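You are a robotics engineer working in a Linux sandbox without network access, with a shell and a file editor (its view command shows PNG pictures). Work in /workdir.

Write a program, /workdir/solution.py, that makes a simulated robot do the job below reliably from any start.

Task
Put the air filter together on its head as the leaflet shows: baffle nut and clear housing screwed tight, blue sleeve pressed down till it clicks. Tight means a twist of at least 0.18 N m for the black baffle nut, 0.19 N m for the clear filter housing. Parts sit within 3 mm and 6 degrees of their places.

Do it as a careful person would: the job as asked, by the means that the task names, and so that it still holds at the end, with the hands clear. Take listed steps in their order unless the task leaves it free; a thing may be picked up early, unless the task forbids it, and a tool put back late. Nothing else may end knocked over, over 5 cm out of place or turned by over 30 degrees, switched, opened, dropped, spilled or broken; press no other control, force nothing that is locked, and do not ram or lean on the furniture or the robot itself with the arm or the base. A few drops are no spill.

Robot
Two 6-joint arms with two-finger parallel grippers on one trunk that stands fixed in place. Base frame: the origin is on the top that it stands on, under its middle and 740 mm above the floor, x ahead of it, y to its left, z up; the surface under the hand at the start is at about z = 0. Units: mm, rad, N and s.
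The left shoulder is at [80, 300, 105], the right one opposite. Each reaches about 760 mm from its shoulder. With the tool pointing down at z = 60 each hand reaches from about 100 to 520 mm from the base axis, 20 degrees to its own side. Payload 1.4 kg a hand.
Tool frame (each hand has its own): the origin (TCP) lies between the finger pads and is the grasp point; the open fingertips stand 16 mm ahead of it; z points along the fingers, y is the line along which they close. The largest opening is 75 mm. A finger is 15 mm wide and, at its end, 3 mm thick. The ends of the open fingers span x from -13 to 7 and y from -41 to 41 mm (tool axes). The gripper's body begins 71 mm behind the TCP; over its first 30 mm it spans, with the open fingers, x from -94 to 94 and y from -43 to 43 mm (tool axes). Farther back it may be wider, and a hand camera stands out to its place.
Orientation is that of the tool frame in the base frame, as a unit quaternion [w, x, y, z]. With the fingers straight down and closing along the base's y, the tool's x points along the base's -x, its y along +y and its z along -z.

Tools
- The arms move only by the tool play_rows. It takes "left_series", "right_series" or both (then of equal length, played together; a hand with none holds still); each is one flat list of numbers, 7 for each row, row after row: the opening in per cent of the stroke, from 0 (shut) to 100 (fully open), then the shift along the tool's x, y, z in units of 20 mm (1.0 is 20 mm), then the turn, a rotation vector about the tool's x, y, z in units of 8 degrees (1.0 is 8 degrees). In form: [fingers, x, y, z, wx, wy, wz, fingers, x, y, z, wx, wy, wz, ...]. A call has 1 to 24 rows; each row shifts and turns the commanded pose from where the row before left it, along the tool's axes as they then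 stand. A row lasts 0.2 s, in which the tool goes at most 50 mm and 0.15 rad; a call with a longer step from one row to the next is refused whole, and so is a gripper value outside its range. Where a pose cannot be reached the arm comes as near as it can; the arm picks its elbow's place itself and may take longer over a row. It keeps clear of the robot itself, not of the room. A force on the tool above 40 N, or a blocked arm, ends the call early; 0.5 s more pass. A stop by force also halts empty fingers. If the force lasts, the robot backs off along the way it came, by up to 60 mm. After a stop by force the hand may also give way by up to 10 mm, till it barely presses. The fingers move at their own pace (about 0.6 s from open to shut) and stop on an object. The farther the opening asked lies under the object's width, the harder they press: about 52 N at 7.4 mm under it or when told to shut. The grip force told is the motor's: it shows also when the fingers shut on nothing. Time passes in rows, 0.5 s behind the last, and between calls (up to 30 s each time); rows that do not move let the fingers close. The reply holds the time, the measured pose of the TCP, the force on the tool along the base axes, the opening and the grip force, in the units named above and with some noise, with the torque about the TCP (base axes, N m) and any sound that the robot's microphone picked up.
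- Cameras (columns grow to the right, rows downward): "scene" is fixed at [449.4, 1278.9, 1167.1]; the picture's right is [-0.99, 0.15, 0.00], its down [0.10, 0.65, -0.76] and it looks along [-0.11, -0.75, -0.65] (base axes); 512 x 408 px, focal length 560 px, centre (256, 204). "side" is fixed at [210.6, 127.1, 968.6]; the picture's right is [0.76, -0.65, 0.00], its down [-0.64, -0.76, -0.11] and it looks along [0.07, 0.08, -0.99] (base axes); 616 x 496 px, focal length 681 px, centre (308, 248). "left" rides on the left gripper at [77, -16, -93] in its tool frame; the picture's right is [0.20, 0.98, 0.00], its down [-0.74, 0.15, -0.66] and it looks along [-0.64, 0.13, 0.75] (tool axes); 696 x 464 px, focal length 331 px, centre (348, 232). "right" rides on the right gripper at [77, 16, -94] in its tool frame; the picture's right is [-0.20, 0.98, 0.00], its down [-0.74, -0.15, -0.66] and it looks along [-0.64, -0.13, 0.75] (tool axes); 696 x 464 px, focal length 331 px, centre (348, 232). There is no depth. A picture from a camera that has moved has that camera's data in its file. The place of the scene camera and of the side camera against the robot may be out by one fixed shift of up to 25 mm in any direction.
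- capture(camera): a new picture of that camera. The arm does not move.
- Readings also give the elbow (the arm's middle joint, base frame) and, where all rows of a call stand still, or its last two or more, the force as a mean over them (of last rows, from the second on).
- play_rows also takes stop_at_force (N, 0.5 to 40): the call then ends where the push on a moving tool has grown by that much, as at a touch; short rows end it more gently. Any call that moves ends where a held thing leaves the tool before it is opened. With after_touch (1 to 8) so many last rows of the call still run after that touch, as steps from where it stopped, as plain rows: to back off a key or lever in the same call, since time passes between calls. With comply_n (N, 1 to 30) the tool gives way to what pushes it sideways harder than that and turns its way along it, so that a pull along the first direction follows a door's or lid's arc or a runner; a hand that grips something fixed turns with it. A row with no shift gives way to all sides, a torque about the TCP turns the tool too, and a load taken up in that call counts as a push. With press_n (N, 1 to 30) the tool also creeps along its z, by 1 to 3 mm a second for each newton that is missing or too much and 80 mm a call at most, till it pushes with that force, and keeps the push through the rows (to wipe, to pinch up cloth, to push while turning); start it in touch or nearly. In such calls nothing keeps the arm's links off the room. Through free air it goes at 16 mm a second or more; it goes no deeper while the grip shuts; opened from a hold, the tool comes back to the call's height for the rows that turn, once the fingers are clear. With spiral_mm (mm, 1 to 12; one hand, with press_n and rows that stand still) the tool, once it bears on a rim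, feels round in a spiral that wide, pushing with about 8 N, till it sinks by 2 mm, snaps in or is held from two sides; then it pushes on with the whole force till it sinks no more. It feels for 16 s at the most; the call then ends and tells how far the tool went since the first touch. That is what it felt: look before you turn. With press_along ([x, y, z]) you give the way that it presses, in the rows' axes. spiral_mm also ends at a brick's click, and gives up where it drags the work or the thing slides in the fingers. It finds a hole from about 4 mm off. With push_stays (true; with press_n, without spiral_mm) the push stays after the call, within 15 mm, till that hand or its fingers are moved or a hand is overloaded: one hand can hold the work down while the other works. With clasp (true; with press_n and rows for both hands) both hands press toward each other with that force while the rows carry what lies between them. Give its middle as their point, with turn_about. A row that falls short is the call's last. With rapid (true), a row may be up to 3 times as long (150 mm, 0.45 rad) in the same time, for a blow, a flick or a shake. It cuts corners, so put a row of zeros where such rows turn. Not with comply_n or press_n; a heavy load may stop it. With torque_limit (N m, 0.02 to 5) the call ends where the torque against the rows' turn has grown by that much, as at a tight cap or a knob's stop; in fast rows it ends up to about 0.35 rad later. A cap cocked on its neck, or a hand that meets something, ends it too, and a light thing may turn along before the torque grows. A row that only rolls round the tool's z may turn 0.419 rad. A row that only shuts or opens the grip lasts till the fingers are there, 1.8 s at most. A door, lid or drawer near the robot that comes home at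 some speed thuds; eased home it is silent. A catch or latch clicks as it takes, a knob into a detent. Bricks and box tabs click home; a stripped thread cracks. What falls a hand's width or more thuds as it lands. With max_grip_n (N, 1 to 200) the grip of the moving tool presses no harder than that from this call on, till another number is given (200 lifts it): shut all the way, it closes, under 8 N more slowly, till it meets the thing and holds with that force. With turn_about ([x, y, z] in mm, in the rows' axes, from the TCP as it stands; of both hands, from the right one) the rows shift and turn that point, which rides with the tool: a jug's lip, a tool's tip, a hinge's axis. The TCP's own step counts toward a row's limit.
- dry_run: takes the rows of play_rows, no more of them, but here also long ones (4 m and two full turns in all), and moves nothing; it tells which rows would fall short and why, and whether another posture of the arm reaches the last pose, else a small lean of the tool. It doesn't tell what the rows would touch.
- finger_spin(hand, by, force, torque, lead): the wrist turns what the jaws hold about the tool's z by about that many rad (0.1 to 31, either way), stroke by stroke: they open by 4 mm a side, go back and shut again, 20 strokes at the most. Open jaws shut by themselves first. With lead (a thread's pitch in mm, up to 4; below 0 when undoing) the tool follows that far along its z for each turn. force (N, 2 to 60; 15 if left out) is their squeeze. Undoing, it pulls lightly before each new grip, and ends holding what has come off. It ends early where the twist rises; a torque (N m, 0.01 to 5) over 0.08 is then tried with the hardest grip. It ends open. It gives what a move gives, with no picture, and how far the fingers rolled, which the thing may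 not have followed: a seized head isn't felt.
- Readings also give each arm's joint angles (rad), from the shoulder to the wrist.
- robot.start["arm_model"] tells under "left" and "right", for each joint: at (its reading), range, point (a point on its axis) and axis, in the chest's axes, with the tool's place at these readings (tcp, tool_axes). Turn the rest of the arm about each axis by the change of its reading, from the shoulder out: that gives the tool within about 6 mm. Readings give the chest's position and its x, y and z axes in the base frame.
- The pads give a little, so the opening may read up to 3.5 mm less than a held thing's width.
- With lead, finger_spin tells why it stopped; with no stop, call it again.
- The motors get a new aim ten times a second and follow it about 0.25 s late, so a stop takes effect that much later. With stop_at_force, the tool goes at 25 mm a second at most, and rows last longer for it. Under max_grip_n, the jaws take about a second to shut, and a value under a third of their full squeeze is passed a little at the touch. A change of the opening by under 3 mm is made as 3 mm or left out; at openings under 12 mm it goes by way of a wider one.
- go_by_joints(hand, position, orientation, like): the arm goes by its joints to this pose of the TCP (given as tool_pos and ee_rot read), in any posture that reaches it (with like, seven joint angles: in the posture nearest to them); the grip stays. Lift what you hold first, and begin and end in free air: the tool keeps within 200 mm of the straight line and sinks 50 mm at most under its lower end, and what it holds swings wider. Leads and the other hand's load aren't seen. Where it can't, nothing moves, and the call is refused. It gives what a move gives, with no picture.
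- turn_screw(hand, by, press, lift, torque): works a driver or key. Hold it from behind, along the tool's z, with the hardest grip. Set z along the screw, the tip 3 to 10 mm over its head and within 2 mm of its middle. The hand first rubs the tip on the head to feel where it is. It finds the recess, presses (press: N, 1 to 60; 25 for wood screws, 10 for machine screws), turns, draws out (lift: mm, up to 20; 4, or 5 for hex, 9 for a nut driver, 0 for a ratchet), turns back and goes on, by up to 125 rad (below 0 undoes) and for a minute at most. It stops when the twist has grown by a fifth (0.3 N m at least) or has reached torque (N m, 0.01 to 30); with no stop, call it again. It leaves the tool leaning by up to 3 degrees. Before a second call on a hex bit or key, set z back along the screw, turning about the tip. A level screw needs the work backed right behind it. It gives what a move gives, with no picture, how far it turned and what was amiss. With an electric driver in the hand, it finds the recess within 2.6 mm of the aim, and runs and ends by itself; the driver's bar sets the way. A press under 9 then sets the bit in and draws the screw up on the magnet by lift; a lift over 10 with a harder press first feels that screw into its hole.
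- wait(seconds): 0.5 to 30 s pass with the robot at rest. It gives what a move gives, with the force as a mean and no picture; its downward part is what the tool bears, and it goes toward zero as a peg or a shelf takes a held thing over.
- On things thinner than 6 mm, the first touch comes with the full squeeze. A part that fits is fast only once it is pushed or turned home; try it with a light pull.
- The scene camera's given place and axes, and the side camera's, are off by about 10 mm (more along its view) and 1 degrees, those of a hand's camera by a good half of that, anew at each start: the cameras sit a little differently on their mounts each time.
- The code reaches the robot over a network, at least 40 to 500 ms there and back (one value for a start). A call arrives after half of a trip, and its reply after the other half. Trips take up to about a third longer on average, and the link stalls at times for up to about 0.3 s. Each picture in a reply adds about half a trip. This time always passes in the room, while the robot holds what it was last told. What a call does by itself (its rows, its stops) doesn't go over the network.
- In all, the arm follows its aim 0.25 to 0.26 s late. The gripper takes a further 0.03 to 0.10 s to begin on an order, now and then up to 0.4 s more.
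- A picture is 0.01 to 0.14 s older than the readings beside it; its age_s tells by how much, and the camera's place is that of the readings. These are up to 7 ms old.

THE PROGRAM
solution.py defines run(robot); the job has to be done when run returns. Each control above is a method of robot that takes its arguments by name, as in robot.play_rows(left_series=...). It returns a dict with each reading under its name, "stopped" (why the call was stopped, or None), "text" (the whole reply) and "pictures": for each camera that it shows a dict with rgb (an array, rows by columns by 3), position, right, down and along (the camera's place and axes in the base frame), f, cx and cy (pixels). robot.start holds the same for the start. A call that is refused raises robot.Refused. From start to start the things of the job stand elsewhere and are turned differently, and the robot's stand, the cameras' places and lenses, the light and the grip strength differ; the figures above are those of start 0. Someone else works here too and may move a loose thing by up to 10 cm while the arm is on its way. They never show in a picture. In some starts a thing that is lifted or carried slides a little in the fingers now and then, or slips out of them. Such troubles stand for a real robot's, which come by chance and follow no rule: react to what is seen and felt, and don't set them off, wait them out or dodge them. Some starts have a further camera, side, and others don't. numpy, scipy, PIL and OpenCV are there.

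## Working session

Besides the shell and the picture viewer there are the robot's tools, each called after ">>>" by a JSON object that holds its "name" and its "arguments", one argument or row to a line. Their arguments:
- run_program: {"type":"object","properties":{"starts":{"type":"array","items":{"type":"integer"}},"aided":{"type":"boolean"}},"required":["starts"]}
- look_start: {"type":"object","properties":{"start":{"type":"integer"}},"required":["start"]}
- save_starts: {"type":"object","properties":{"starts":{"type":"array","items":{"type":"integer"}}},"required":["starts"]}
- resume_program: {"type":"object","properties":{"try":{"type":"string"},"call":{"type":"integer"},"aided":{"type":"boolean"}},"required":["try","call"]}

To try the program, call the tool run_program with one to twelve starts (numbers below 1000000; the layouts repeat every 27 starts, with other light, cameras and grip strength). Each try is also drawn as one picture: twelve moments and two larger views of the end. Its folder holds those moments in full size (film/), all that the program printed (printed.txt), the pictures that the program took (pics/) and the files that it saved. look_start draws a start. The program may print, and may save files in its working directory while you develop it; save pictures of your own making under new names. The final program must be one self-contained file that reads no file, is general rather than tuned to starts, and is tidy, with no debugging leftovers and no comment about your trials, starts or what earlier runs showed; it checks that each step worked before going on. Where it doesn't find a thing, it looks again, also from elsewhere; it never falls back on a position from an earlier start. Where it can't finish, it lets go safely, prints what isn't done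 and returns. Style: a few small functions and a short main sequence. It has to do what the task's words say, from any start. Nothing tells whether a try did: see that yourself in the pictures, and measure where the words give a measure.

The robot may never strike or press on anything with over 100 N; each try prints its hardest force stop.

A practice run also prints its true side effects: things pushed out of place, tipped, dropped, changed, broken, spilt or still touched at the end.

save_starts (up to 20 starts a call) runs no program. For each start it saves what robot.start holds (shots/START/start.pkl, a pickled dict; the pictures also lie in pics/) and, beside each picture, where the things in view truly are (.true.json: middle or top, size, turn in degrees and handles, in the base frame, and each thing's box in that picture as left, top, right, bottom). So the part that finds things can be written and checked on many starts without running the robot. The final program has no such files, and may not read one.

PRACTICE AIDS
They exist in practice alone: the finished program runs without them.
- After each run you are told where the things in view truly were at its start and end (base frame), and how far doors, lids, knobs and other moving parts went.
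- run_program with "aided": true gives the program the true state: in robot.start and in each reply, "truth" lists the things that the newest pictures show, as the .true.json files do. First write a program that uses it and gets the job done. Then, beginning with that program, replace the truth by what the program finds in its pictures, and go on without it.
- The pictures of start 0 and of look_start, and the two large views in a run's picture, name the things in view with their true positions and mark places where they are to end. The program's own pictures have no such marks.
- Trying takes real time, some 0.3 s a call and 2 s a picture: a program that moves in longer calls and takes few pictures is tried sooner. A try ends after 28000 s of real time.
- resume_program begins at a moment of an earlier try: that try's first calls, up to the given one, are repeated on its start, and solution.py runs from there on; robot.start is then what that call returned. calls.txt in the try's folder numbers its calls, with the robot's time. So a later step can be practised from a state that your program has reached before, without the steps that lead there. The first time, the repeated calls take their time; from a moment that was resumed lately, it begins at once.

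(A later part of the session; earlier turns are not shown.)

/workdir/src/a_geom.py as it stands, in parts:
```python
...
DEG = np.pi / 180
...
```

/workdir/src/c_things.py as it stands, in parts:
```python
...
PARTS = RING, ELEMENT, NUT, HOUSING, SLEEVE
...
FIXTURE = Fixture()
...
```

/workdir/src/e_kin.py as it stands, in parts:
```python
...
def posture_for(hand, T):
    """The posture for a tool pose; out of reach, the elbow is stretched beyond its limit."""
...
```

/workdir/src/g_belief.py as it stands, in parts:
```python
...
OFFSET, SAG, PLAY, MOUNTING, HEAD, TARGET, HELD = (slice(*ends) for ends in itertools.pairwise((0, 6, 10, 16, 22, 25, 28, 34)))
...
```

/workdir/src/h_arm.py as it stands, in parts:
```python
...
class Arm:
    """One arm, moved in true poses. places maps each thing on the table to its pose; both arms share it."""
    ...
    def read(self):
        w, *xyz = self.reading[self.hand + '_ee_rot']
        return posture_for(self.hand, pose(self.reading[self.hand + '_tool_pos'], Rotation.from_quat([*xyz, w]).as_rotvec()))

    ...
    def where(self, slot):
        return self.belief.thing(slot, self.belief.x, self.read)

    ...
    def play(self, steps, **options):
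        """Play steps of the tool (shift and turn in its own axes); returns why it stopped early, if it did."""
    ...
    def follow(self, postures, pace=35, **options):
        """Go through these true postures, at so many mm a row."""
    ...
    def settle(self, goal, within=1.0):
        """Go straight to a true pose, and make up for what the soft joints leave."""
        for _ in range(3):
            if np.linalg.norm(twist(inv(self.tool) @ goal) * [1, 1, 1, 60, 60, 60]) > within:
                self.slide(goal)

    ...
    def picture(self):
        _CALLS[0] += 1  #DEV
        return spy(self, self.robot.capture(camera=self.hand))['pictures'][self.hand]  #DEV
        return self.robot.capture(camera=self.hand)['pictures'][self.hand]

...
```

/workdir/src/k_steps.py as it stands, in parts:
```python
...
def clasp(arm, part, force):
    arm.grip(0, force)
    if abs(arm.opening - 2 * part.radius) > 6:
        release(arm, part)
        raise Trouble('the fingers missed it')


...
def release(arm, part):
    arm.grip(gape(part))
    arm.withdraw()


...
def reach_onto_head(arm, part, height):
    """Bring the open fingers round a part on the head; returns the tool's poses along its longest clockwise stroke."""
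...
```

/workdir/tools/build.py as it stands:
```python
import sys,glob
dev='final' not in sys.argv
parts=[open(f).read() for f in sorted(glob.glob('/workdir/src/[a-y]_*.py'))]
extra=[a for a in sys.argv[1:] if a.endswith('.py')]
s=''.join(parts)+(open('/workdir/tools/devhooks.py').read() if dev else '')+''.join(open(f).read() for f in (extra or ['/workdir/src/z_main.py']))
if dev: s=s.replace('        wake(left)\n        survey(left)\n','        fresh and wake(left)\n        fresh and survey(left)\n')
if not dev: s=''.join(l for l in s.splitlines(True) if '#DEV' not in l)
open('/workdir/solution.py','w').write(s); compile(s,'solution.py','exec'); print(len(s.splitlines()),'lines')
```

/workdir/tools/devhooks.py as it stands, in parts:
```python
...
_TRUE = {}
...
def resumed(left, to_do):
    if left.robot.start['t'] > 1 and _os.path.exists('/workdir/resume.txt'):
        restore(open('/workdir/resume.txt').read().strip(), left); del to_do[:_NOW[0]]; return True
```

```bash
cd /workdir; rm resume.txt; W=200 tools/lg runs/026_start269 "PLAN baffle" | grep -vE "^travel" | head -48;  W=200 tools/lg runs/026_start269 "over_sleeve" | grep -vE "^travel" | head -90
```

```text
runs/026_start269
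PLAN baffle nut -inf tilt 0 
DRAG [[0.73 -0.24 -0.64]
 [698.29 63.84 16.28]] [-85.6 27.81 0.]
#90 t=122 l p1 max_grip_n=20 [338.8 303.4 269.8] F 1.0 0.6 1.9 M 0.02 0.0 -0.01 op 0.0 24.8 
#91 t=126 l p15 [696. 63.6 56.2] F 5.2 -1.2 0.4 M 0.09 0.03 0.0 op 0.0 25.2 
 confirm 0.76 [686.65 62.45 0.11]
 m nut share 0.78 [-0.13 -0.17 0.18 0.04 -0.04 0.] chi 0
 at baffle nut [686.39 62.2 6.]
#93 t=127 l p3 [699.4 57.4 25.2] F -7.5 3.7 -0.1 M 0.03 0.08 -0.01 op 0.0 24.5 
#94 t=129 l p6 press_n=3 [702.1 56.4 12.9] F 0.8 -0.2 3.2 M 0.07 0.08 0.01 op 0.0 24.8 
#95 t=132 l p12 press_n=3 [631.6 78.2 12.] F 5.5 -2.0 5.1 M 0.1 0.0 -0.01 op 0.0 24.5 
#96 t=134 l p4 [618.7 81.1 31.3] F -0.7 -0.7 -2.1 M -0.05 -0.05 -0.01 op 0.0 25.1 
#97 t=136 l p9 [377.3 54.1 184.] F 3.6 -0.7 1.0 M 0.0 -0.05 0.06 op 0.0 25.3 
 m head share 0.82 [-3.21 -2.24 -0.03 -0.17 0.57 -0.18] chi 5
INSPECT baffle nut 0.30 [0.1 0.03 104.32 0.17 0.04 0.]
INSPECT baffle nut 0.38 [-7.07 -1.73 104.82 -3.65 2.78 -0.01]
#99 t=138 l p5 [484.8 100.7 154.4] F -4.6 1.5 -2.3 M 0.0 -0.08 -0.06 op 0.0 24.6 
 sight baffle nut 0.51 [610.86 89. -5.02] 1.0
#101 t=140 l p2 [435.5 128.5 161.4] F 3.9 -0.6 1.2 M -0.01 -0.05 -0.02 op 0.0 24.9 
 sight baffle nut 0.47 [612.42 86.9 -3.71] 1.0
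 m nut share 0.86 [-2.33 -0.51 -2.25 0.1 0.3 0.01] chi 1
 at baffle nut [610.16 87.91 6.]
PLAN baffle nut -2.9 tilt 37 
#103 t=142 l p1 max_grip_n=60 [435.1 128.1 161.9] F 0.3 0.7 -1.1 M -0.01 -0.04 -0.01 op 49.6 0.1 
#104 t=146 l p16 [557.5 110.7 85.9] F 2.6 -0.8 1.6 M -0.01 0.05 -0.01 op 49.6 0.0 
 confirm 0.73 [609.5 86.61 -2.26]
 m nut share 0.74 [0.31 -0.17 -2.22 0.12 0.37 -0.01] chi 1
 at baffle nut [611.44 85.9 6.]
#106 t=148 l p4 [587.9 96.9 37.7] F -7.9 4.6 -0.8 M 0.03 0.0 0.03 op 49.6 0.0 
#107 t=149 l p1 [591.5 95. 40.2] F -8.7 4.1 -0.4 M -0.01 -0.02 -0.02 op 49.6 0.0 
 m nut share 0.61 [-1.24 -0.68 -2.79 0.13 0.4 -0.04] chi 2
#109 t=150 l p2 [598. 90. 23.5] F -7.4 3.3 -1.3 M 0.01 0.05 0.01 op 49.6 0.0 
#110 t=151 l p1 [603.9 89.1 24.8] F -7.3 1.8 -1.7 M 0.0 -0.07 0.01 op 49.6 0.0 
#111 t=152 l p1 [600.7 90.2 19.9] F 5.7 -2.3 -0.6 M 0.01 0.02 -0.04 op 49.6 0.1 
 m nut share 0.67 [-0.1 1.93 0.02 0.13 -0.04 0.11] chi 2
#113 t=153 l p1 [606.7 86.9 19.9] F -10.7 4.4 -0.7 M -0.11 -0.02 0.05 op 49.6 0.0 
#114 t=154 l p1 [605.6 89.7 17.3] F 6.6 -3.1 2.3 M 0.09 0.06 0.04 op 49.5 0.1 
#115 t=155 l p1 [605.1 88.7 17.3] F 6.3 -2.9 0.9 M 0.03 0.07 0.07 op 49.6 0.1 
#116 t=157 l p1 max_grip_n=45 [605.1 88.4 17.6] F 6.5 -2.5 0.5 M 0.02 0.09 0.01 op 30.4 49.9 
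#117 t=158 l p1 [603.9 89.2 23.3] F 1.5 -0.5 -2.7 M -0.03 -0.07 -0.02 op 30.4 49.8 
#118 t=159 l p4 [560.2 109.5 87.1] F 5.6 -3.1 0.8 M -0.04 -0.05 0.04 op 30.4 49.9 
 m nut share 0.74 [0.99 0.06 -0.92 0.07 -0.23 -0.] chi 1
 m nut share 0.74 [2.12 0.22 -1.26 0.11 -0.67 -0.] chi 0
#120 t=162 l p7 [403.4 11.8 145.5] rel [-3.3 0.6 127.1] F 4.8 -3.1 2.8 M -0.01 0.04 -0.02 op 30.4 49.8 
 TRUTH middle [-5. 1. 133.] tilt 1 believed [-3.2 0.6 133.1] tilt 0.5 lower face [-3.3 0.6 127.1]
 TRUTH middle [-5. 1. 133.] tilt 1 believed [-3.2 0.6 133.1] tilt 0.5 lower face [-3.3 0.6 127.1]
 m nut share 0.68 [0.3 0.01 -0.11 0.06 -0.11 -0.] chi 0
runs/026_start269
CHECKPOINT over_sleeve call 327
#328 t=628 l p1 [406.3 11.3 216.4] rel [-1.4 0.6 160.9] F 4.9 -4.9 4.1 M 0.04 0.05 -0.06 op 53.9 49.7 
 TRUTH middle [-1. 0. 191.] tilt 0 believed [-1.2 0.5 191.9] tilt 0.5 lower face [-1.4 0.6 160.9]
#329 t=629 l p1 [406.4 11.3 212.2] rel [-0.8 0.3 156.7] F 3.9 -4.0 2.3 M -0.02 0.05 -0.01 op 53.9 50.5 
 TRUTH middle [-1. -1. 187.] tilt 1 believed [-0.9 0.4 187.7] tilt 0.2 lower face [-0.8 0.3 156.7]
#330 t=630 l p1 [406.8 10.6 207.2] rel [-0.4 -0.5 151.7] F 3.1 -2.6 2.3 M 0.03 0.04 -0.02 op 53.9 49.8 
 TRUTH middle [0. -1. 182.] tilt 1 believed [-0.5 -0.4 182.7] tilt 0.2 lower face [-0.4 -0.5 151.7]
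#331 t=630 l p1 [408.5 11.5 204.7] rel [1. 0.5 149.2] F -0.2 -0.5 1.3 M 0.01 0.04 0.04 op 53.9 49.4 
 TRUTH middle [0. -1. 180.] tilt 0 believed [1.1 0.5 180.2] tilt 0.1 lower face [1. 0.5 149.2]
#332 t=631 l p1 [407.8 10.9 197.] rel [0.2 -0.2 141.5] F 3.4 -3.8 3.3 M 0.06 0.05 -0.03 op 53.9 50.3 
 TRUTH middle [0. -1. 172.] tilt 0 believed [0.3 -0.2 172.5] tilt 0.2 lower face [0.2 -0.2 141.5]
#333 t=632 l p1 [406.8 11.2 190.6] rel [-0.6 0.6 135.1] F 3.3 -2.7 2.0 M 0.04 0.07 -0.03 op 53.9 50.2 
 TRUTH middle [0. 1. 166.] tilt 1 believed [-0.6 0.4 166.1] tilt 0.4 lower face [-0.6 0.6 135.1]
#334 t=633 l p1 [407.4 10.3 185.8] rel [0. -0.7 130.3] F 1.0 0.5 1.5 M 0.06 0.05 -0.03 op 53.9 50.1 
 TRUTH middle [0. -1. 161.] tilt 0 believed [0. -0.7 161.3] tilt 0.1 lower face [0. -0.7 130.3]
#335 t=634 l p1 [406.9 10.6 181.4] rel [-0.4 -0.4 125.9] F 3.4 -3.6 2.8 M 0.01 0.04 -0.06 op 53.9 49.9 
 TRUTH middle [0. 0. 156.] tilt 0 believed [-0.4 -0.4 156.9] tilt 0.1 lower face [-0.4 -0.4 125.9]
#336 t=635 l p1 [407.6 11.1 176.] rel [0.3 0.1 120.5] F 3.3 -3.1 0.7 M 0.08 0.08 0.01 op 53.9 50.1 
 TRUTH middle [0. -1. 151.] tilt 0 believed [0.3 0.1 151.5] tilt 0.1 lower face [0.3 0.1 120.5]
#337 t=636 l p1 [406.4 10.9 170.9] rel [-0.9 -0.1 115.5] F 3.6 -3.9 2.2 M 0.06 0.03 -0.03 op 53.9 49.2 
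 TRUTH middle [0. 0. 146.] tilt 0 believed [-0.9 -0. 146.5] tilt 0.1 lower face [-0.9 -0.1 115.5]
#338 t=637 l p1 [407.4 11.8 165.9] rel [0.1 0.8 110.5] F 3.9 -3.5 0.8 M 0.05 0.04 0.02 op 53.9 49.9 
 TRUTH middle [0. 0. 141.] tilt 0 believed [0. 0.9 141.5] tilt 0.0 lower face [0.1 0.8 110.5]
#339 t=638 l p1 [407.9 11. 163.] rel [0.4 -0.2 107.5] F -1.9 1.2 0.8 M 0.0 0.01 0.03 op 53.9 49.4 
 TRUTH middle [0. -1. 138.] tilt 1 believed [0.4 -0.1 138.5] tilt 0.3 lower face [0.4 -0.2 107.5]
#340 t=638 l p1 [407.4 10.6 156.5] rel [0. -0.5 101.1] F 1.4 -0.3 0.5 M 0.07 0.08 -0.02 op 53.9 50.3 
 TRUTH middle [1. 0. 132.] tilt 0 believed [0. -0.5 132.1] tilt 0.1 lower face [0. -0.5 101.1]
#341 t=639 l p1 [407.7 11.4 151.3] rel [0.3 0.4 95.9] F 2.0 -2.1 1.9 M 0.05 0.05 0.01 op 53.9 50.1 
 TRUTH middle [1. 0. 126.] tilt 0 believed [0.4 0.4 126.9] tilt 0.1 lower face [0.3 0.4 95.9]
#342 t=640 l p1 [407. 10.6 146.2] rel [-0.5 -0.3 90.8] F 3.0 -3.4 2.0 M 0.02 0.05 0.02 op 53.9 49.8 
 TRUTH middle [0. 0. 121.] tilt 0 believed [-0.4 -0.4 121.8] tilt 0.2 lower face [-0.5 -0.3 90.8]
#343 t=641 l p1 [407.1 11.9 140.6] rel [-0.3 1. 85.2] F 3.2 -3.2 0.3 M 0.04 0.08 0.02 op 53.9 50.0 
 TRUTH middle [0. 1. 115.] tilt 0 believed [-0.3 0.9 116.2] tilt 0.1 lower face [-0.3 1. 85.2]
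#344 t=642 l p1 [407. 10.8 137.9] rel [-0.3 -0.3 82.5] F 2.2 -2.0 1.8 M 0.04 0.0 -0.01 op 53.9 50.0 
 TRUTH middle [0. 0. 113.] tilt 0 believed [-0.3 -0.2 113.5] tilt 0.1 lower face [-0.3 -0.3 82.5]
#345 t=643 l p1 [407.4 11.6 134.9] rel [0. 0.6 79.5] F 1.5 -2.5 1.6 M 0.02 0.03 0.02 op 53.9 50.1 
 TRUTH middle [0. 0. 110.] tilt 0 believed [0. 0.6 110.5] tilt 0.0 lower face [0. 0.6 79.5]
#346 t=646 l p11 press_n=4 [407. 11.4 112.1] rel [-0. 0.1 56.7] F -6.0 3.5 3.7 M 0.09 0.1 0.02 op 53.9 50.3 
 TRUTH middle [0. 0. 88.] tilt 1 believed [-0.2 0.2 87.7] tilt 0.5 lower face [-0. 0.1 56.7]
#347 t=648 l p1 max_grip_n=60 [406.2 10.7 113.2] F 0.0 0.1 0.9 M 0.02 -0.03 0.0 op 72.9 0.0 
 NOW blue guard sleeve [415.0, 8.0, 88.0] tilt 0
way out [23.96 22.82 24.36] [7.99 8.02 8.02]
#348 t=650 l p6 [396.8 19. 214.] F -1.8 2.0 -3.8 M -0.05 -0.08 -0.01 op 72.9 0.0 
#349 t=651 l p6 [377.1 49.9 164.7] F 0.2 -0.1 1.0 M 0.01 -0.05 0.01 op 72.9 0.0 
 m head share 0.85 [-0.74 0.56 -0.18 -0.03 0.25 0.2] chi 1
INSPECT guard sleeve 0.88 [-0.25 0.11 58.37 -0.63 -0.24 -0.]
STROKE 22.0 144.0
#351 t=653 l p1 max_grip_n=60 [377.5 49.5 164.7] F -0.8 0.9 0.1 M 0.03 0.0 -0.03 op 72.9 0.1 
way out [24.32 24.06 25.43] [8.67 8.79 8.79]
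#352 t=654 l p5 [395.5 20.6 221.5] F -5.2 3.3 -4.9 M -0.07 -0.01 0.0 op 72.9 0.0 
#353 t=656 l p6 [409.3 10.5 125.5] F 2.4 -0.8 1.6 M -0.01 0.01 0.02 op 72.9 0.0 
#354 t=657 l p1 [408.8 10.5 112.9] F -0.5 -0.1 1.4 M 0.05 0.04 -0.03 op 72.9 0.0 
 m head share 0.77 [-0.11 -0.75 0.15 -0.22 0.05 0.05] chi 1
#356 t=658 l p1 [410.3 8.5 113.3] F -6.4 4.3 -3.3 M 0.01 -0.04 -0.05 op 72.9 0.1 
#357 t=659 l p1 [408.4 9. 111.5] F 4.8 -3.6 1.2 M 0.03 0.04 -0.01 op 72.9 0.1 
#358 t=660 l p1 [409.6 9.8 113.9] F 4.0 -5.3 2.1 M 0.01 0.04 0.01 op 72.9 0.0 
#359 t=662 l p1 max_grip_n=60 [409.5 9.8 115.2] F -4.0 2.4 0.1 M -0.01 0.0 0.02 op 53.9 49.5 
 NOW blue guard sleeve [415.0, 8.0, 89.0] tilt 0
#360 t=663 l p4 press_n=10 [409.1 10. 112.3] F 0.4 -0.8 11.5 M 0.16 0.24 0.04 op 53.9 50.5 
 NOW blue guard sleeve [415.0, 8.0, 88.0] tilt 0
#361 t=665 l p4 press_n=15 [409.3 9.2 111.2] F -0.1 0.0 17.2 M 0.13 0.24 0.01 op 53.9 50.0 
#362 t=666 l p4 press_n=20 [409.9 9.3 110.4] F -1.5 1.5 19.3 M 0.19 0.19 0.01 op 53.9 49.6 
#363 t=668 l p4 press_n=25 [409.1 9.8 108.3] F -4.0 2.6 25.2 M 0.26 0.2 -0.01 op 53.9 50.1 {'heard': 'snap'}
 NOW blue guard sleeve [415.0, 8.0, 87.0] tilt 0
#364 t=670 l p6 press_n=1 [409.6 9.2 111.5] F -3.3 3.3 4.4 M -0.13 -0.12 0.03 op 53.9 50.5 
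#365 t=671 l p1 max_grip_n=60 [409.3 9.3 112.] F 2.3 -2.0 1.9 M 0.02 0.07 0.01 op 72.9 0.1 
way out [24.02 23.63 25.17] [8.65 8.71 8.7]
#366 t=673 l p6 [397.8 19.1 214.1] F 4.3 -3.4 4.5 M 0.0 0.04 0.01 op 72.9 0.0 
#367 t=675 l p3 [388.1 37.2 172.6] F 1.0 -3.0 2.7 M 0.05 -0.04 0.08 op 72.9 0.1 
 m head share 0.81 [0.46 0.58 0.76 -0.1 -0.01 0.23] chi 1
INSPECT guard sleeve 0.86 [-0.51 0.06 57.33 -0.51 -0.29 -0.]
CHECKPOINT done_sleeve call 368
#369 t=678 l p9 [340.1 299.1 267.5] F -2.0 0.0 -3.5 M -0.01 -0.05 -0.06 op 72.9 0.2 
```

```bash
cd /workdir; grep -h "snap" runs/02[1235]_start*/log.txt | grep -o "press_n=[0-9]*" | sort | uniq -c; grep CHECKPOINT runs/025_start268/log.txt runs/026_start269/log.txt; grep -h "torque_limit=0.3" runs/02[35]_start*/log.txt | cut -c1-260 | head -40
cat > /tmp/main_undo.py <<'EOF'

def run(robot):
    places, to_do = {}, list(PARTS)
    left, right = Arm(robot, 'left', places), Arm(robot, 'right', places)
    left.other, right.other = right, left
    resumed(left, to_do)
    part = FIXTURE.mounted[-1]; arm = left
    stroke = reach_onto_head(arm, part, part.seat + 1)
    arm.follow(posture_for(arm.hand, stroke[1:11]), 42)
    arm.settle(stroke[10], 1)
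    arm.picture()
    yaw = lambda: [t['yaw'] for t in arm.reading['truth'] if t['name'].endswith(part.name)]
    for way, free in ((1, True), (-1, True), (-1, False)):
        if not free: clasp(arm, part, 60)
        for k in range(4 if free else 14):
            axis = arm.where(HEAD)
            arm.play(np.array([[0, 0, 0, 0, 0, way * 1.0 * DEG]] * (2 + k // 2) + [[0] * 6] * 2))
            arm.picture()
            print(way, 'free' if free else 'held', 'roll %.1f' % (arm.read[5] / DEG), 'Mz', arm.reading['left_moment'][2], 'yaw', [t['yaw'] for t in _TRUE.values() if t['name'].endswith(part.name)])
    release(arm, part)
EOF
python3 tools/build.py /tmp/main_undo.py; echo /workdir/runs/025_start268/ck_done_housing.pkl > resume.txt
```

```text
     10 press_n=15
     24 press_n=20
      1 press_n=25
runs/025_start268/log.txt:CHECKPOINT survey call 25
runs/025_start268/log.txt:CHECKPOINT over_ring call 46
runs/025_start268/log.txt:CHECKPOINT done_ring call 57
runs/025_start268/log.txt:CHECKPOINT over_element call 75
runs/025_start268/log.txt:CHECKPOINT done_element call 86
runs/025_start268/log.txt:CHECKPOINT over_nut call 106
runs/025_start268/log.txt:CHECKPOINT stroke_nut call 123
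runs/025_start268/log.txt:CHECKPOINT done_nut call 181
runs/025_start268/log.txt:CHECKPOINT over_housing call 197
runs/025_start268/log.txt:CHECKPOINT stroke_housing call 220
runs/025_start268/log.txt:CHECKPOINT done_housing call 257
runs/025_start268/log.txt:CHECKPOINT over_sleeve call 276
runs/025_start268/log.txt:CHECKPOINT done_sleeve call 303
runs/026_start269/log.txt:CHECKPOINT over_nut call 129
runs/026_start269/log.txt:CHECKPOINT stroke_nut call 147
runs/026_start269/log.txt:CHECKPOINT done_nut call 216
runs/026_start269/log.txt:CHECKPOINT over_housing call 236
runs/026_start269/log.txt:CHECKPOINT stroke_housing call 261
runs/026_start269/log.txt:CHECKPOINT done_housing call 306
runs/026_start269/log.txt:CHECKPOINT over_sleeve call 327
runs/026_start269/log.txt:CHECKPOINT done_sleeve call 368
#188 t=352 l play_r24 torque_limit=0.3 [363.1 159.7 126.7]  F 2.0 0.2 0.9 M -0.23 -0.61 -0.04 op 29.5 59.7 stopped in row 5 (left hand): the torque grew by the amount asked; the commanded pose is now the measured one {'stopped in row 5 (left hand)': 'the torqu
#313 t=556 l play_r24 torque_limit=0.3 [362.8 158.1 119.1]  F 0.3 0.6 0.0 M -0.26 -0.61 0.14 op 45.2 60.7 stopped in row 11 (left hand): the torque grew by the amount asked; the commanded pose is now the measured one {'stopped in row 11 (left hand)': 'the torq
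#199 t=423 l play_r24 torque_limit=0.3 [324.3 123.6 127.2]  F 0.3 0.2 1.6 M -0.18 -0.44 0.01 op 29.2 53.1 stopped in row 7 (left hand): the torque grew by the amount asked; the commanded pose is now the measured one {'stopped in row 7 (left hand)': 'the torque
#293 t=612 l play_r24 torque_limit=0.3 [324.1 123.1 119.3]  F 0.6 0.0 0.4 M 0.03 -0.04 -0.08 op 46.0 53.4 stopped in row 6 (left hand): the torque grew by the amount asked; the commanded pose is now the measured one {'stopped in row 6 (left hand)': 'the torque
#193 t=350 l play_r24 torque_limit=0.3 [350.  163.6 127.7]  F 0.6 0.0 2.2 M 0.12 0.08 0.04 op 29.4 49.8 stopped in row 8 (left hand): the torque grew by the amount asked; the commanded pose is now the measured one {'stopped in row 8 (left hand)': 'the torque g
#271 t=505 l play_r24 torque_limit=0.3 [349.6 161.1 120.1]  F 2.5 -1.2 1.5 M 0.1 0.07 -0.23 op 45.2 53.5 stopped in row 6 (left hand): the torque grew by the amount asked; the commanded pose is now the measured one {'stopped in row 6 (left hand)': 'the torque 
#183 t=411 l play_r24 torque_limit=0.3 [361.6 161.  126.9]  F 3.8 0.3 3.6 M 0.0 -0.12 -0.02 op 29.2 60.0 stopped in row 5 (left hand): the torque grew by the amount asked; the commanded pose is now the measured one {'stopped in row 5 (left hand)': 'the torque 
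#290 t=637 l play_r24 torque_limit=0.3 [361.5 158.7 118.9]  F 1.6 -0.3 0.1 M 0.06 0.3 -0.05 op 45.4 59.7 stopped in row 5 (left hand): the torque grew by the amount asked; the commanded pose is now the measured one {'stopped in row 5 (left hand)': 'the torque 
#172 t=349 l play_r24 torque_limit=0.3 [359.6 164.5 127.3]  F 1.5 0.3 0.4 M 0.03 -0.16 0.01 op 29.3 53.1 stopped in row 11 (left hand): the torque grew by the amount asked; the commanded pose is now the measured one {'stopped in row 11 (left hand)': 'the torqu
#253 t=515 l play_r24 torque_limit=0.3 [358.  161.5 119.5]  F -0.6 0.7 -0.2 M 0.08 0.0 -0.1 op 45.4 52.0 stopped in row 6 (left hand): the torque grew by the amount asked; the commanded pose is now the measured one {'stopped in row 6 (left hand)': 'the torque 
#171 t=373 l play_r24 torque_limit=0.3 [276.4  93.4 126.5]  F 1.4 -1.5 1.7 M 0.05 -0.08 -0.03 op 30.7 58.5 stopped in row 9 (left hand): the torque grew by the amount asked; the commanded pose is now the measured one {'stopped in row 9 (left hand)': 'the torqu
#255 t=550 l play_r24 torque_limit=0.3 [276.   92.3 119.6]  F 6.3 -3.3 3.5 M 0.41 0.41 -0.19 op 45.9 58.3 stopped in row 11 (left hand): the torque grew by the amount asked; the commanded pose is now the measured one {'stopped in row 11 (left hand)': 'the torq
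#181 t=345 l play_r24 torque_limit=0.3 [353.6 155.3 127.1]  F 3.0 -2.0 2.1 M 0.0 -0.06 -0.11 op 30.0 52.1 stopped in row 6 (left hand): the torque grew by the amount asked; the commanded pose is now the measured one {'stopped in row 6 (left hand)': 'the torque
#258 t=496 l play_r24 torque_limit=0.3 [353.1 152.  119.5]  F 0.7 0.4 0.8 M -0.02 0.05 -0.06 op 45.6 52.2 stopped in row 7 (left hand): the torque grew by the amount asked; the commanded pose is now the measured one {'stopped in row 7 (left hand)': 'the torque
#173 t=399 l play_r24 torque_limit=0.3 [366.9 161.6 127. ]  F 1.8 -0.4 1.9 M -0.05 -0.17 0.0 op 29.2 52.2 stopped in row 7 (left hand): the torque grew by the amount asked; the commanded pose is now the measured one {'stopped in row 7 (left hand)': 'the torque
#286 t=619 l play_r24 torque_limit=0.3 [366.6 159.3 119.4]  F 3.2 -1.4 2.4 M 0.06 -0.03 -0.02 op 45.9 51.6 stopped in row 10 (left hand): the torque grew by the amount asked; the commanded pose is now the measured one {'stopped in row 10 (left hand)': 'the tor
#172 t=370 l play_r24 torque_limit=0.3 [357.  165.3 127.1]  F 0.6 -0.2 1.0 M -0.04 -0.42 0.02 op 30.7 60.0 stopped in row 7 (left hand): the torque grew by the amount asked; the commanded pose is now the measured one {'stopped in row 7 (left hand)': 'the torqu
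#275 t=576 l play_r24 torque_limit=0.3 [356.2 163.  120.2]  F -2.3 -0.5 -0.2 M -0.17 -0.8 0.16 op 46.0 59.8 stopped in row 10 (left hand): the torque grew by the amount asked; the commanded pose is now the measured one {'stopped in row 10 (left hand)': 'the to
#178 t=354 l play_r24 torque_limit=0.3 [234.   57.8 128. ]  F 0.0 -0.2 0.5 M 0.04 0.0 -0.04 op 29.5 56.5 stopped in row 5 (left hand): the torque grew by the amount asked; the commanded pose is now the measured one {'stopped in row 5 (left hand)': 'the torque 
#260 t=520 l play_r24 torque_limit=0.3 [232.8  56.6 119.5]  F 0.4 -0.9 2.0 M -0.37 -0.28 0.0 op 45.7 55.8 stopped in row 7 (left hand): the torque grew by the amount asked; the commanded pose is now the measured one {'stopped in row 7 (left hand)': 'the torque
#190 t=415 l play_r24 torque_limit=0.3 [283.9  86.4 127.4]  F 2.5 -1.6 1.9 M -0.38 -0.32 -0.04 op 29.9 57.3 stopped in row 8 (left hand): the torque grew by the amount asked; the commanded pose is now the measured one {'stopped in row 8 (left hand)': 'the torq
#278 t=596 l play_r24 torque_limit=0.3 [284.5  87.5 119.8]  F 1.3 -1.1 2.0 M -0.03 -0.25 -0.08 op 45.4 56.6 stopped in row 7 (left hand): the torque grew by the amount asked; the commanded pose is now the measured one {'stopped in row 7 (left hand)': 'the torq
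#188 t=381 l play_r24 torque_limit=0.3 [313.2 194.6 127.5]  F 2.2 0.0 1.0 M -0.12 -0.34 -0.02 op 29.7 49.9 stopped in row 5 (left hand): the torque grew by the amount asked; the commanded pose is now the measured one {'stopped in row 5 (left hand)': 'the torqu
#271 t=553 l play_r24 torque_limit=0.3 [313.6 192.1 119.4]  F 1.0 0.3 0.3 M 0.04 0.32 -0.12 op 45.9 50.6 stopped in row 7 (left hand): the torque grew by the amount asked; the commanded pose is now the measured one {'stopped in row 7 (left hand)': 'the torque 
#178 t=381 l play_r24 torque_limit=0.3 [339.7 156.7 126.2]  F -0.5 0.7 -0.2 M 0.01 -0.02 -0.05 op 30.6 58.0 stopped in row 8 (left hand): the torque grew by the amount asked; the commanded pose is now the measured one {'stopped in row 8 (left hand)': 'the torq
#299 t=630 l play_r24 torque_limit=0.3 [340.  154.6 119.2]  F 1.5 -0.3 0.2 M 0.04 0.14 -0.1 op 45.9 57.8 stopped in row 8 (left hand): the torque grew by the amount asked; the commanded pose is now the measured one {'stops so far': '1, the hardest at 49 N', 's
#176 t=371 l play_r24 torque_limit=0.3 [348.5 160.2 126.9]  F -1.9 0.0 -0.3 M -0.06 -0.53 0.04 op 29.4 57.8 stopped in row 5 (left hand): the torque grew by the amount asked; the commanded pose is now the measured one {'stopped in row 5 (left hand)': 'the torq
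#252 t=532 l play_r24 torque_limit=0.3 [347.6 157.4 119.4]  F 2.9 0.1 1.5 M -0.04 0.22 -0.3 op 45.6 56.9 stopped in row 4 (left hand): the torque grew by the amount asked; the commanded pose is now the measured one {'stopped in row 4 (left hand)': 'the torque 
#251 t=465 l play_r24 torque_limit=0.3 [407.6   5.  125.9]  F -5.5 8.3 0.1 M -0.29 -0.34 -0.27 op 30.4 49.9 stopped in row 6 (left hand): the torque grew by the amount asked; the commanded pose is now the measured one {'stopped in row 6 (left hand)': 'the torq
#341 t=635 l play_r24 torque_limit=0.3 [408.5   5.8 118.5]  F -3.1 3.0 0.3 M -0.27 -0.38 -0.18 op 45.7 49.7 stopped in row 9 (left hand): the torque grew by the amount asked; the commanded pose is now the measured one {'stopped in row 9 (left hand)': 'the torq
1481 lines
```

>>> {"name": "resume_program", "arguments": {
  "try": "025_start268",
  "call": 257,
  "aided": true
}}

```text
start 268: the program ran to its end; ended at 604 s after 56 calls; force stops 0; side effects: none; picture: runs/027_start268/film.png
truly, at the start (base frame, mm): white swirl ring middle [208.0, 89.0, 5.0], turned 164.0 degrees; bronze filter element middle [155.0, -91.0, 16.0], turned -125.0 degrees; black baffle nut middle [494.0, 197.0, 6.0], turned -76.0 degrees; clear filter housing middle [293.0, 26.0, 23.0], turned -152.0 degrees; blue guard sleeve middle [430.0, 383.0, 31.0], turned -41.0 degrees; filter leaflet middle [496.0, -59.0, 133.0], turned -128.0 degrees
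truly, at the end (base frame, mm): white swirl ring middle [359.0, 158.0, 71.0], turned -164.0 degrees; bronze filter element middle [358.0, 158.0, 92.0], turned -66.0 degrees; black baffle nut middle [359.0, 158.0, 114.0], turned 123.0 degrees; clear filter housing middle [359.0, 158.0, 106.0], turned -16.0 degrees; blue guard sleeve middle [430.0, 383.0, 31.0], turned -41.0 degrees; filter leaflet middle [496.0, -59.0, 133.0], turned -128.0 degrees
1 free roll -1.6 Mz 0.06 yaw [-87.0]
1 free roll -3.3 Mz 0.02 yaw [-87.0]
1 free roll -5.9 Mz 0.02 yaw [-87.0]
1 free roll -8.3 Mz -0.01 yaw [-87.0]
-1 free roll -7.5 Mz -0.03 yaw [-87.0]
-1 free roll -5.7 Mz -0.03 yaw [-87.0]
-1 free roll -3.3 Mz -0.05 yaw [-87.0]
-1 free roll -0.2 Mz -0.01 yaw [-87.0]
-1 held roll -0.1 Mz -0.32 yaw [-86.0]
-1 held roll 1.5 Mz -0.35 yaw [-85.0]
-1 held roll 4.4 Mz -0.24 yaw [-81.0]
-1 held roll 7.4 Mz -0.27 yaw [-78.0]
-1 held roll 11.1 Mz -0.2 yaw [-74.0]
-1 held roll 14.8 Mz -0.18 yaw [-69.0]
-1 held roll 19.7 Mz -0.09 yaw [-64.0]
-1 held roll 24.3 Mz -0.08 yaw [-59.0]
-1 held roll 29.5 Mz -0.05 yaw [-53.0]
-1 held roll 35.0 Mz -0.1 yaw [-47.0]
-1 held roll 41.9 Mz -0.08 yaw [-39.0]
-1 held roll 48.4 Mz -0.11 yaw [-32.0]
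-1 held roll 55.5 Mz -0.11 yaw [-24.0]
-1 held roll 62.7 Mz -0.03 yaw [-16.0]
```

```bash
cd /workdir; rm -f resume.txt; python3 tools/build.py; grep -l "slipped" runs/*/log.txt; for f in $(grep -l "slipped" runs/*/log.txt); do echo == $f; grep -B4 -A14 "slipped" $f | cut -c1-250; done | head -150; grep -c SLID runs/02*/log.txt | grep -v ":0"
```

```text
1517 lines
runs/020_start228/log.txt
runs/021_start228/log.txt
runs/022_start228/log.txt
runs/023_start228/log.txt
== runs/020_start228/log.txt
#63 t=88 l play_r1  [187.9 -42.1  26.6]  F -0.2 0.6 -1.6 M 0.0 -0.02 0.05 op 44.5 0.1  
#64 t=89 l play_r1 max_grip_n=45 [188.1 -41.9  26.9]  F -0.9 1.7 0.2 M -0.04 -0.02 0.01 op 25.2 41.5  
#65 t=90 l play_r1  [188.3 -41.8  35.8]  F -0.5 -0.2 -2.4 M -0.04 -0.02 0.02 op 25.2 41.2  
#66 t=91 l play_r4  [179.7 -24.4 111.4]  F 0.4 -0.5 -2.8 M -0.05 -0.02 0.04 op 9.8 0.0 stopped in row 4 (left hand): the held thing left the tool; the commanded pose is now the measured one {'stopped in row 4 (left hand)': 'the held thing left the to
TROUBLE filter element it slipped out of the fingers
travel left [ 0.76 -0.02  1.7   1.16  1.97 -0.07] 2 short 0
#67 t=93 l play_r7  [313.7 148.6 171.6]  F 3.1 -3.0 1.4 M -0.08 -0.01 0.04 op 0.0 28.5  
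  measure filter head share 0.80 [-0.29  0.43 -0.2  -0.12  0.12  0.22] chi 1
INSPECT filter element 0.26 [ -0.6   -0.43 114.78   0.62  -1.03   0.  ] colour 0.00
travel left [ 1.35  0.03  1.6   1.36  1.67 -0.16] 2 short 0
#69 t=96 l play_r7  [142.7  44.4 169.4]  F -1.3 3.2 -1.8 M -0.02 -0.02 0.03 op 0.0 28.3  
  sight filter element 0.73 [197.25 -17.17  12.36] 0.0
  measure filter element share 0.80 [-0.09  0.49 -1.45  2.33 -0.04 -0.01] chi 0
   at filter element [211.04 -10.97  13.  ]
PLAN filter element -3.9 left tilt -77 
#71 t=98 l play_r1 max_grip_n=60 [141.5  44.6 168.9]  F 0.5 -0.3 0.2 M -0.02 -0.02 -0.02 op 43.5 0.0  
travel left [ 1.06  0.3   1.55  1.33  1.35 -1.7 ] 2 short 0
#72 t=100 l play_r11  [235.8   0.5 105.7]  F 1.5 -2.9 1.3 M 0.0 0.0 -0.02 op 43.5 0.0  
  sight filter element 0.79 [194.93 -15.18  14.58] 0.0
== runs/021_start228/log.txt
#199 t=371 l play_r1  [320.5  49.4  30.6]  F -3.5 -5.1 10.9 M -0.29 0.15 -0.03 op 64.3 0.1  
#200 t=372 l play_r1 max_grip_n=45 [322.  51.  28.]  F -2.5 2.7 2.7 M -0.12 -0.01 0.03 op 46.1 40.9  
#201 t=373 l play_r1  [321.2  51.4  34.8]  F -0.3 1.3 -2.3 M -0.06 0.01 -0.01 op 46.1 40.9  
#202 t=375 l play_r4  [279.2  26.3 100.7]  F -0.4 -0.3 0.0 M 0.04 -0.01 0.03 op 7.3 0.4 stopped in row 4 (left hand): the held thing left the tool; the commanded pose is now the measured one {'stopped in row 4 (left hand)': 'the held thing left the t
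TROUBLE filter housing it slipped out of the fingers
travel left [0.72 0.17 1.42 1.43 2.04 0.82] 2 short 0
#203 t=377 l play_r4  [325.1 129.4 184.9]  F 0.3 0.6 -2.6 M 0.01 -0.07 -0.06 op 0.0 0.0  
  measure filter head share 0.89 [-1.2  -1.17 -0.43 -0.12  0.23  0.03] chi 1
INSPECT filter housing 0.16 [-0.12 -0.14 52.87  0.16 -0.22  0.  ] colour 0.05
travel left [0.96 0.12 1.48 1.4  1.62 0.86] 2 short 0
#205 t=378 l play_r5  [212.   36.1 175.7]  F 2.2 -3.3 2.3 M 0.07 0.01 -0.04 op 0.0 0.1  
  sight filter housing 0.61 [203.85 133.9   24.82] 0.0
  measure filter housing share 0.69 [-0.58  0.38  0.41  0.14  0.    0.02] chi 0
   at filter housing [252.32 119.61  23.4 ]
PLAN filter housing -9.0 left tilt 103 [[  1.    -0.06   0.  ]
 [158.47  29.84  23.4 ]]
#207 t=381 l play_r1 max_grip_n=60 [212.1  35.7 175. ]  F -0.9 0.1 1.1 M 0.05 -0.01 0.03 op 65.2 0.1  
travel left [ 0.77 -0.13  1.97  1.09  1.68  0.47] 2 short 0
#208 t=383 l play_r4  [233.  122.8 113.4]  F -2.4 0.4 -2.2 M 0.01 -0.02 0.07 op 65.2 0.0  
== runs/022_start228/log.txt
#214 t=389 l play_r1  [443.  322.9  30.9]  F -0.9 -0.4 1.7 M 0.05 0.02 0.04 op 65.0 0.1  
#215 t=390 l play_r1 max_grip_n=45 [443.1 322.9  30.1]  F -3.4 0.3 1.3 M -0.06 -0.04 0.01 op 45.4 41.3  
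#216 t=391 l play_r1  [443.5 322.7  37.8]  F -3.1 0.8 -1.5 M 0.01 -0.07 0.03 op 45.4 41.1  
#217 t=394 l play_r4  [434.4 299.  111.6]  F 1.9 0.0 0.6 M 0.03 0.01 0.0 op 0.0 46.0 stopped in row 4 (left hand): the held thing left the tool; the commanded pose is now the measured one {'stopped in row 4 (left hand)': 'the held thing left the tool
TROUBLE filter housing it slipped out of the fingers
travel left [ 0.62 -0.01  1.59  1.29  1.68 -0.86] 4 short 0
#218 t=396 l play_r6  [333.5 168.6 192.3]  F 1.7 -1.7 0.4 M -0.01 -0.03 0.03 op 0.0 45.9  
  measure filter head share 0.84 [ 1.18 -0.12  0.51 -0.14 -0.11  0.05] chi 1
INSPECT filter housing 0.22 [ 0.03 -0.19 65.75  0.3  -0.02 -0.  ] colour 0.33
travel left [ 0.33  0.09  1.6   1.32  1.9  -0.83] 2 short 0
#220 t=398 l play_r4  [363.7 285.4 176.2]  F -0.5 -0.3 0.5 M -0.01 0.02 -0.02 op 0.0 46.3  
  sight filter housing 0.74 [418.22 374.17  23.24] 0.0
  measure filter housing share 0.82 [ 0.02 -0.08 -0.08 -0.05 -0.1   0.02] chi 0
   at filter housing [438.1  328.79  23.4 ]
PLAN filter housing -5.2 left tilt 65 
#222 t=400 l play_r1 max_grip_n=60 [363.3 286.4 175.3]  F 1.7 -1.3 0.6 M -0.01 -0.01 -0.01 op 64.7 0.0  
travel left [ 0.39  0.49  1.49  1.22  2.16 -0.65] 4 short 0
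#223 t=402 l play_r4  [425.6 273.8  99.9]  F -4.5 3.4 -1.2 M -0.06 0.02 -0.05 op 64.7 0.0  
  confirm 0.78 [415.9  372.41  23.89]
== runs/023_start228/log.txt
  measure filter housing share 0.69 [ 5.46 -0.11  1.32 -0.14 -4.42  0.  ] chi 1
  SLID [ 5.4  -0.07  1.31 -0.   -0.08 -0.  ]
travel left [ 0.41 -0.67  2.51  0.03  1.52 -0.02] 4 short 0
#230 t=400 l play_r22  [376.3 386.4 153.1]  F 1.1 0.6 0.9 M 0.03 0.0 0.01 op 0.0 45.6 stopped in row 6 (left hand): the held thing left the tool; the commanded pose is now the measured one {'heard': 'thud', 'stopped in row 6 (left hand)': 'the held t
TROUBLE filter housing it slipped out of the fingers
travel left [ 0.03 -0.09  1.78  1.14  1.11  0.63] 2 short 0
#231 t=402 l play_r7  [335.8 195.6 184.9]  F 3.9 0.2 2.3 M 0.0 0.02 0.01 op 0.0 45.7  
  measure filter head share 0.89 [-1.19  1.11 -0.65  0.22  0.16 -0.05] chi 0
INSPECT filter housing 0.17 [-0.26 -0.26 66.16  0.59 -0.15  0.  ] colour 0.33
travel left [-0.24 -0.13  1.75  1.28  1.57  0.68] 2 short 0
#233 t=404 l play_r6  [318.7 332.5 170.7]  F 3.0 0.0 0.4 M 0.0 -0.04 0.01 op 0.0 46.3  
  sight filter housing 0.74 [451.84 380.59  24.41] 0.0
  measure filter housing share 0.81 [-0.69 -0.33 -0.01  0.12 -0.04 -0.13] chi 0
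   at filter housing [437.4  428.36  23.4 ]
PLAN filter housing -4.0 left tilt 65 
#235 t=406 l play_r1 max_grip_n=60 [317.6 332.9 171.2]  F 2.1 0.2 0.9 M 0.04 -0.04 -0.02 op 65.2 0.1  
travel left [-0.73  0.48  1.44  1.23  1.09  1.07] 2 short 0
#236 t=409 l play_r9  [406.6 465.4 106.7]  F -4.2 -4.0 -2.1 M 0.08 0.03 -0.02 op 65.2 0.1  
  confirm 0.85 [452.58 378.6   22.13]
runs/020_start220/log.txt:1
runs/020_start228/log.txt:1
runs/021_start217/log.txt:2
runs/021_start224/log.txt:1
runs/022_start217/log.txt:1
runs/022_start228/log.txt:1
runs/022_start251/log.txt:1
runs/022_start256/log.txt:2
runs/022_start258/log.txt:2
runs/023_start228/log.txt:1
runs/023_start264/log.txt:1
runs/023_start266/log.txt:1
runs/025_start267/log.txt:1
runs/025_start268/log.txt:1
runs/025_start296/log.txt:1
runs/026_start269/log.txt:1
```

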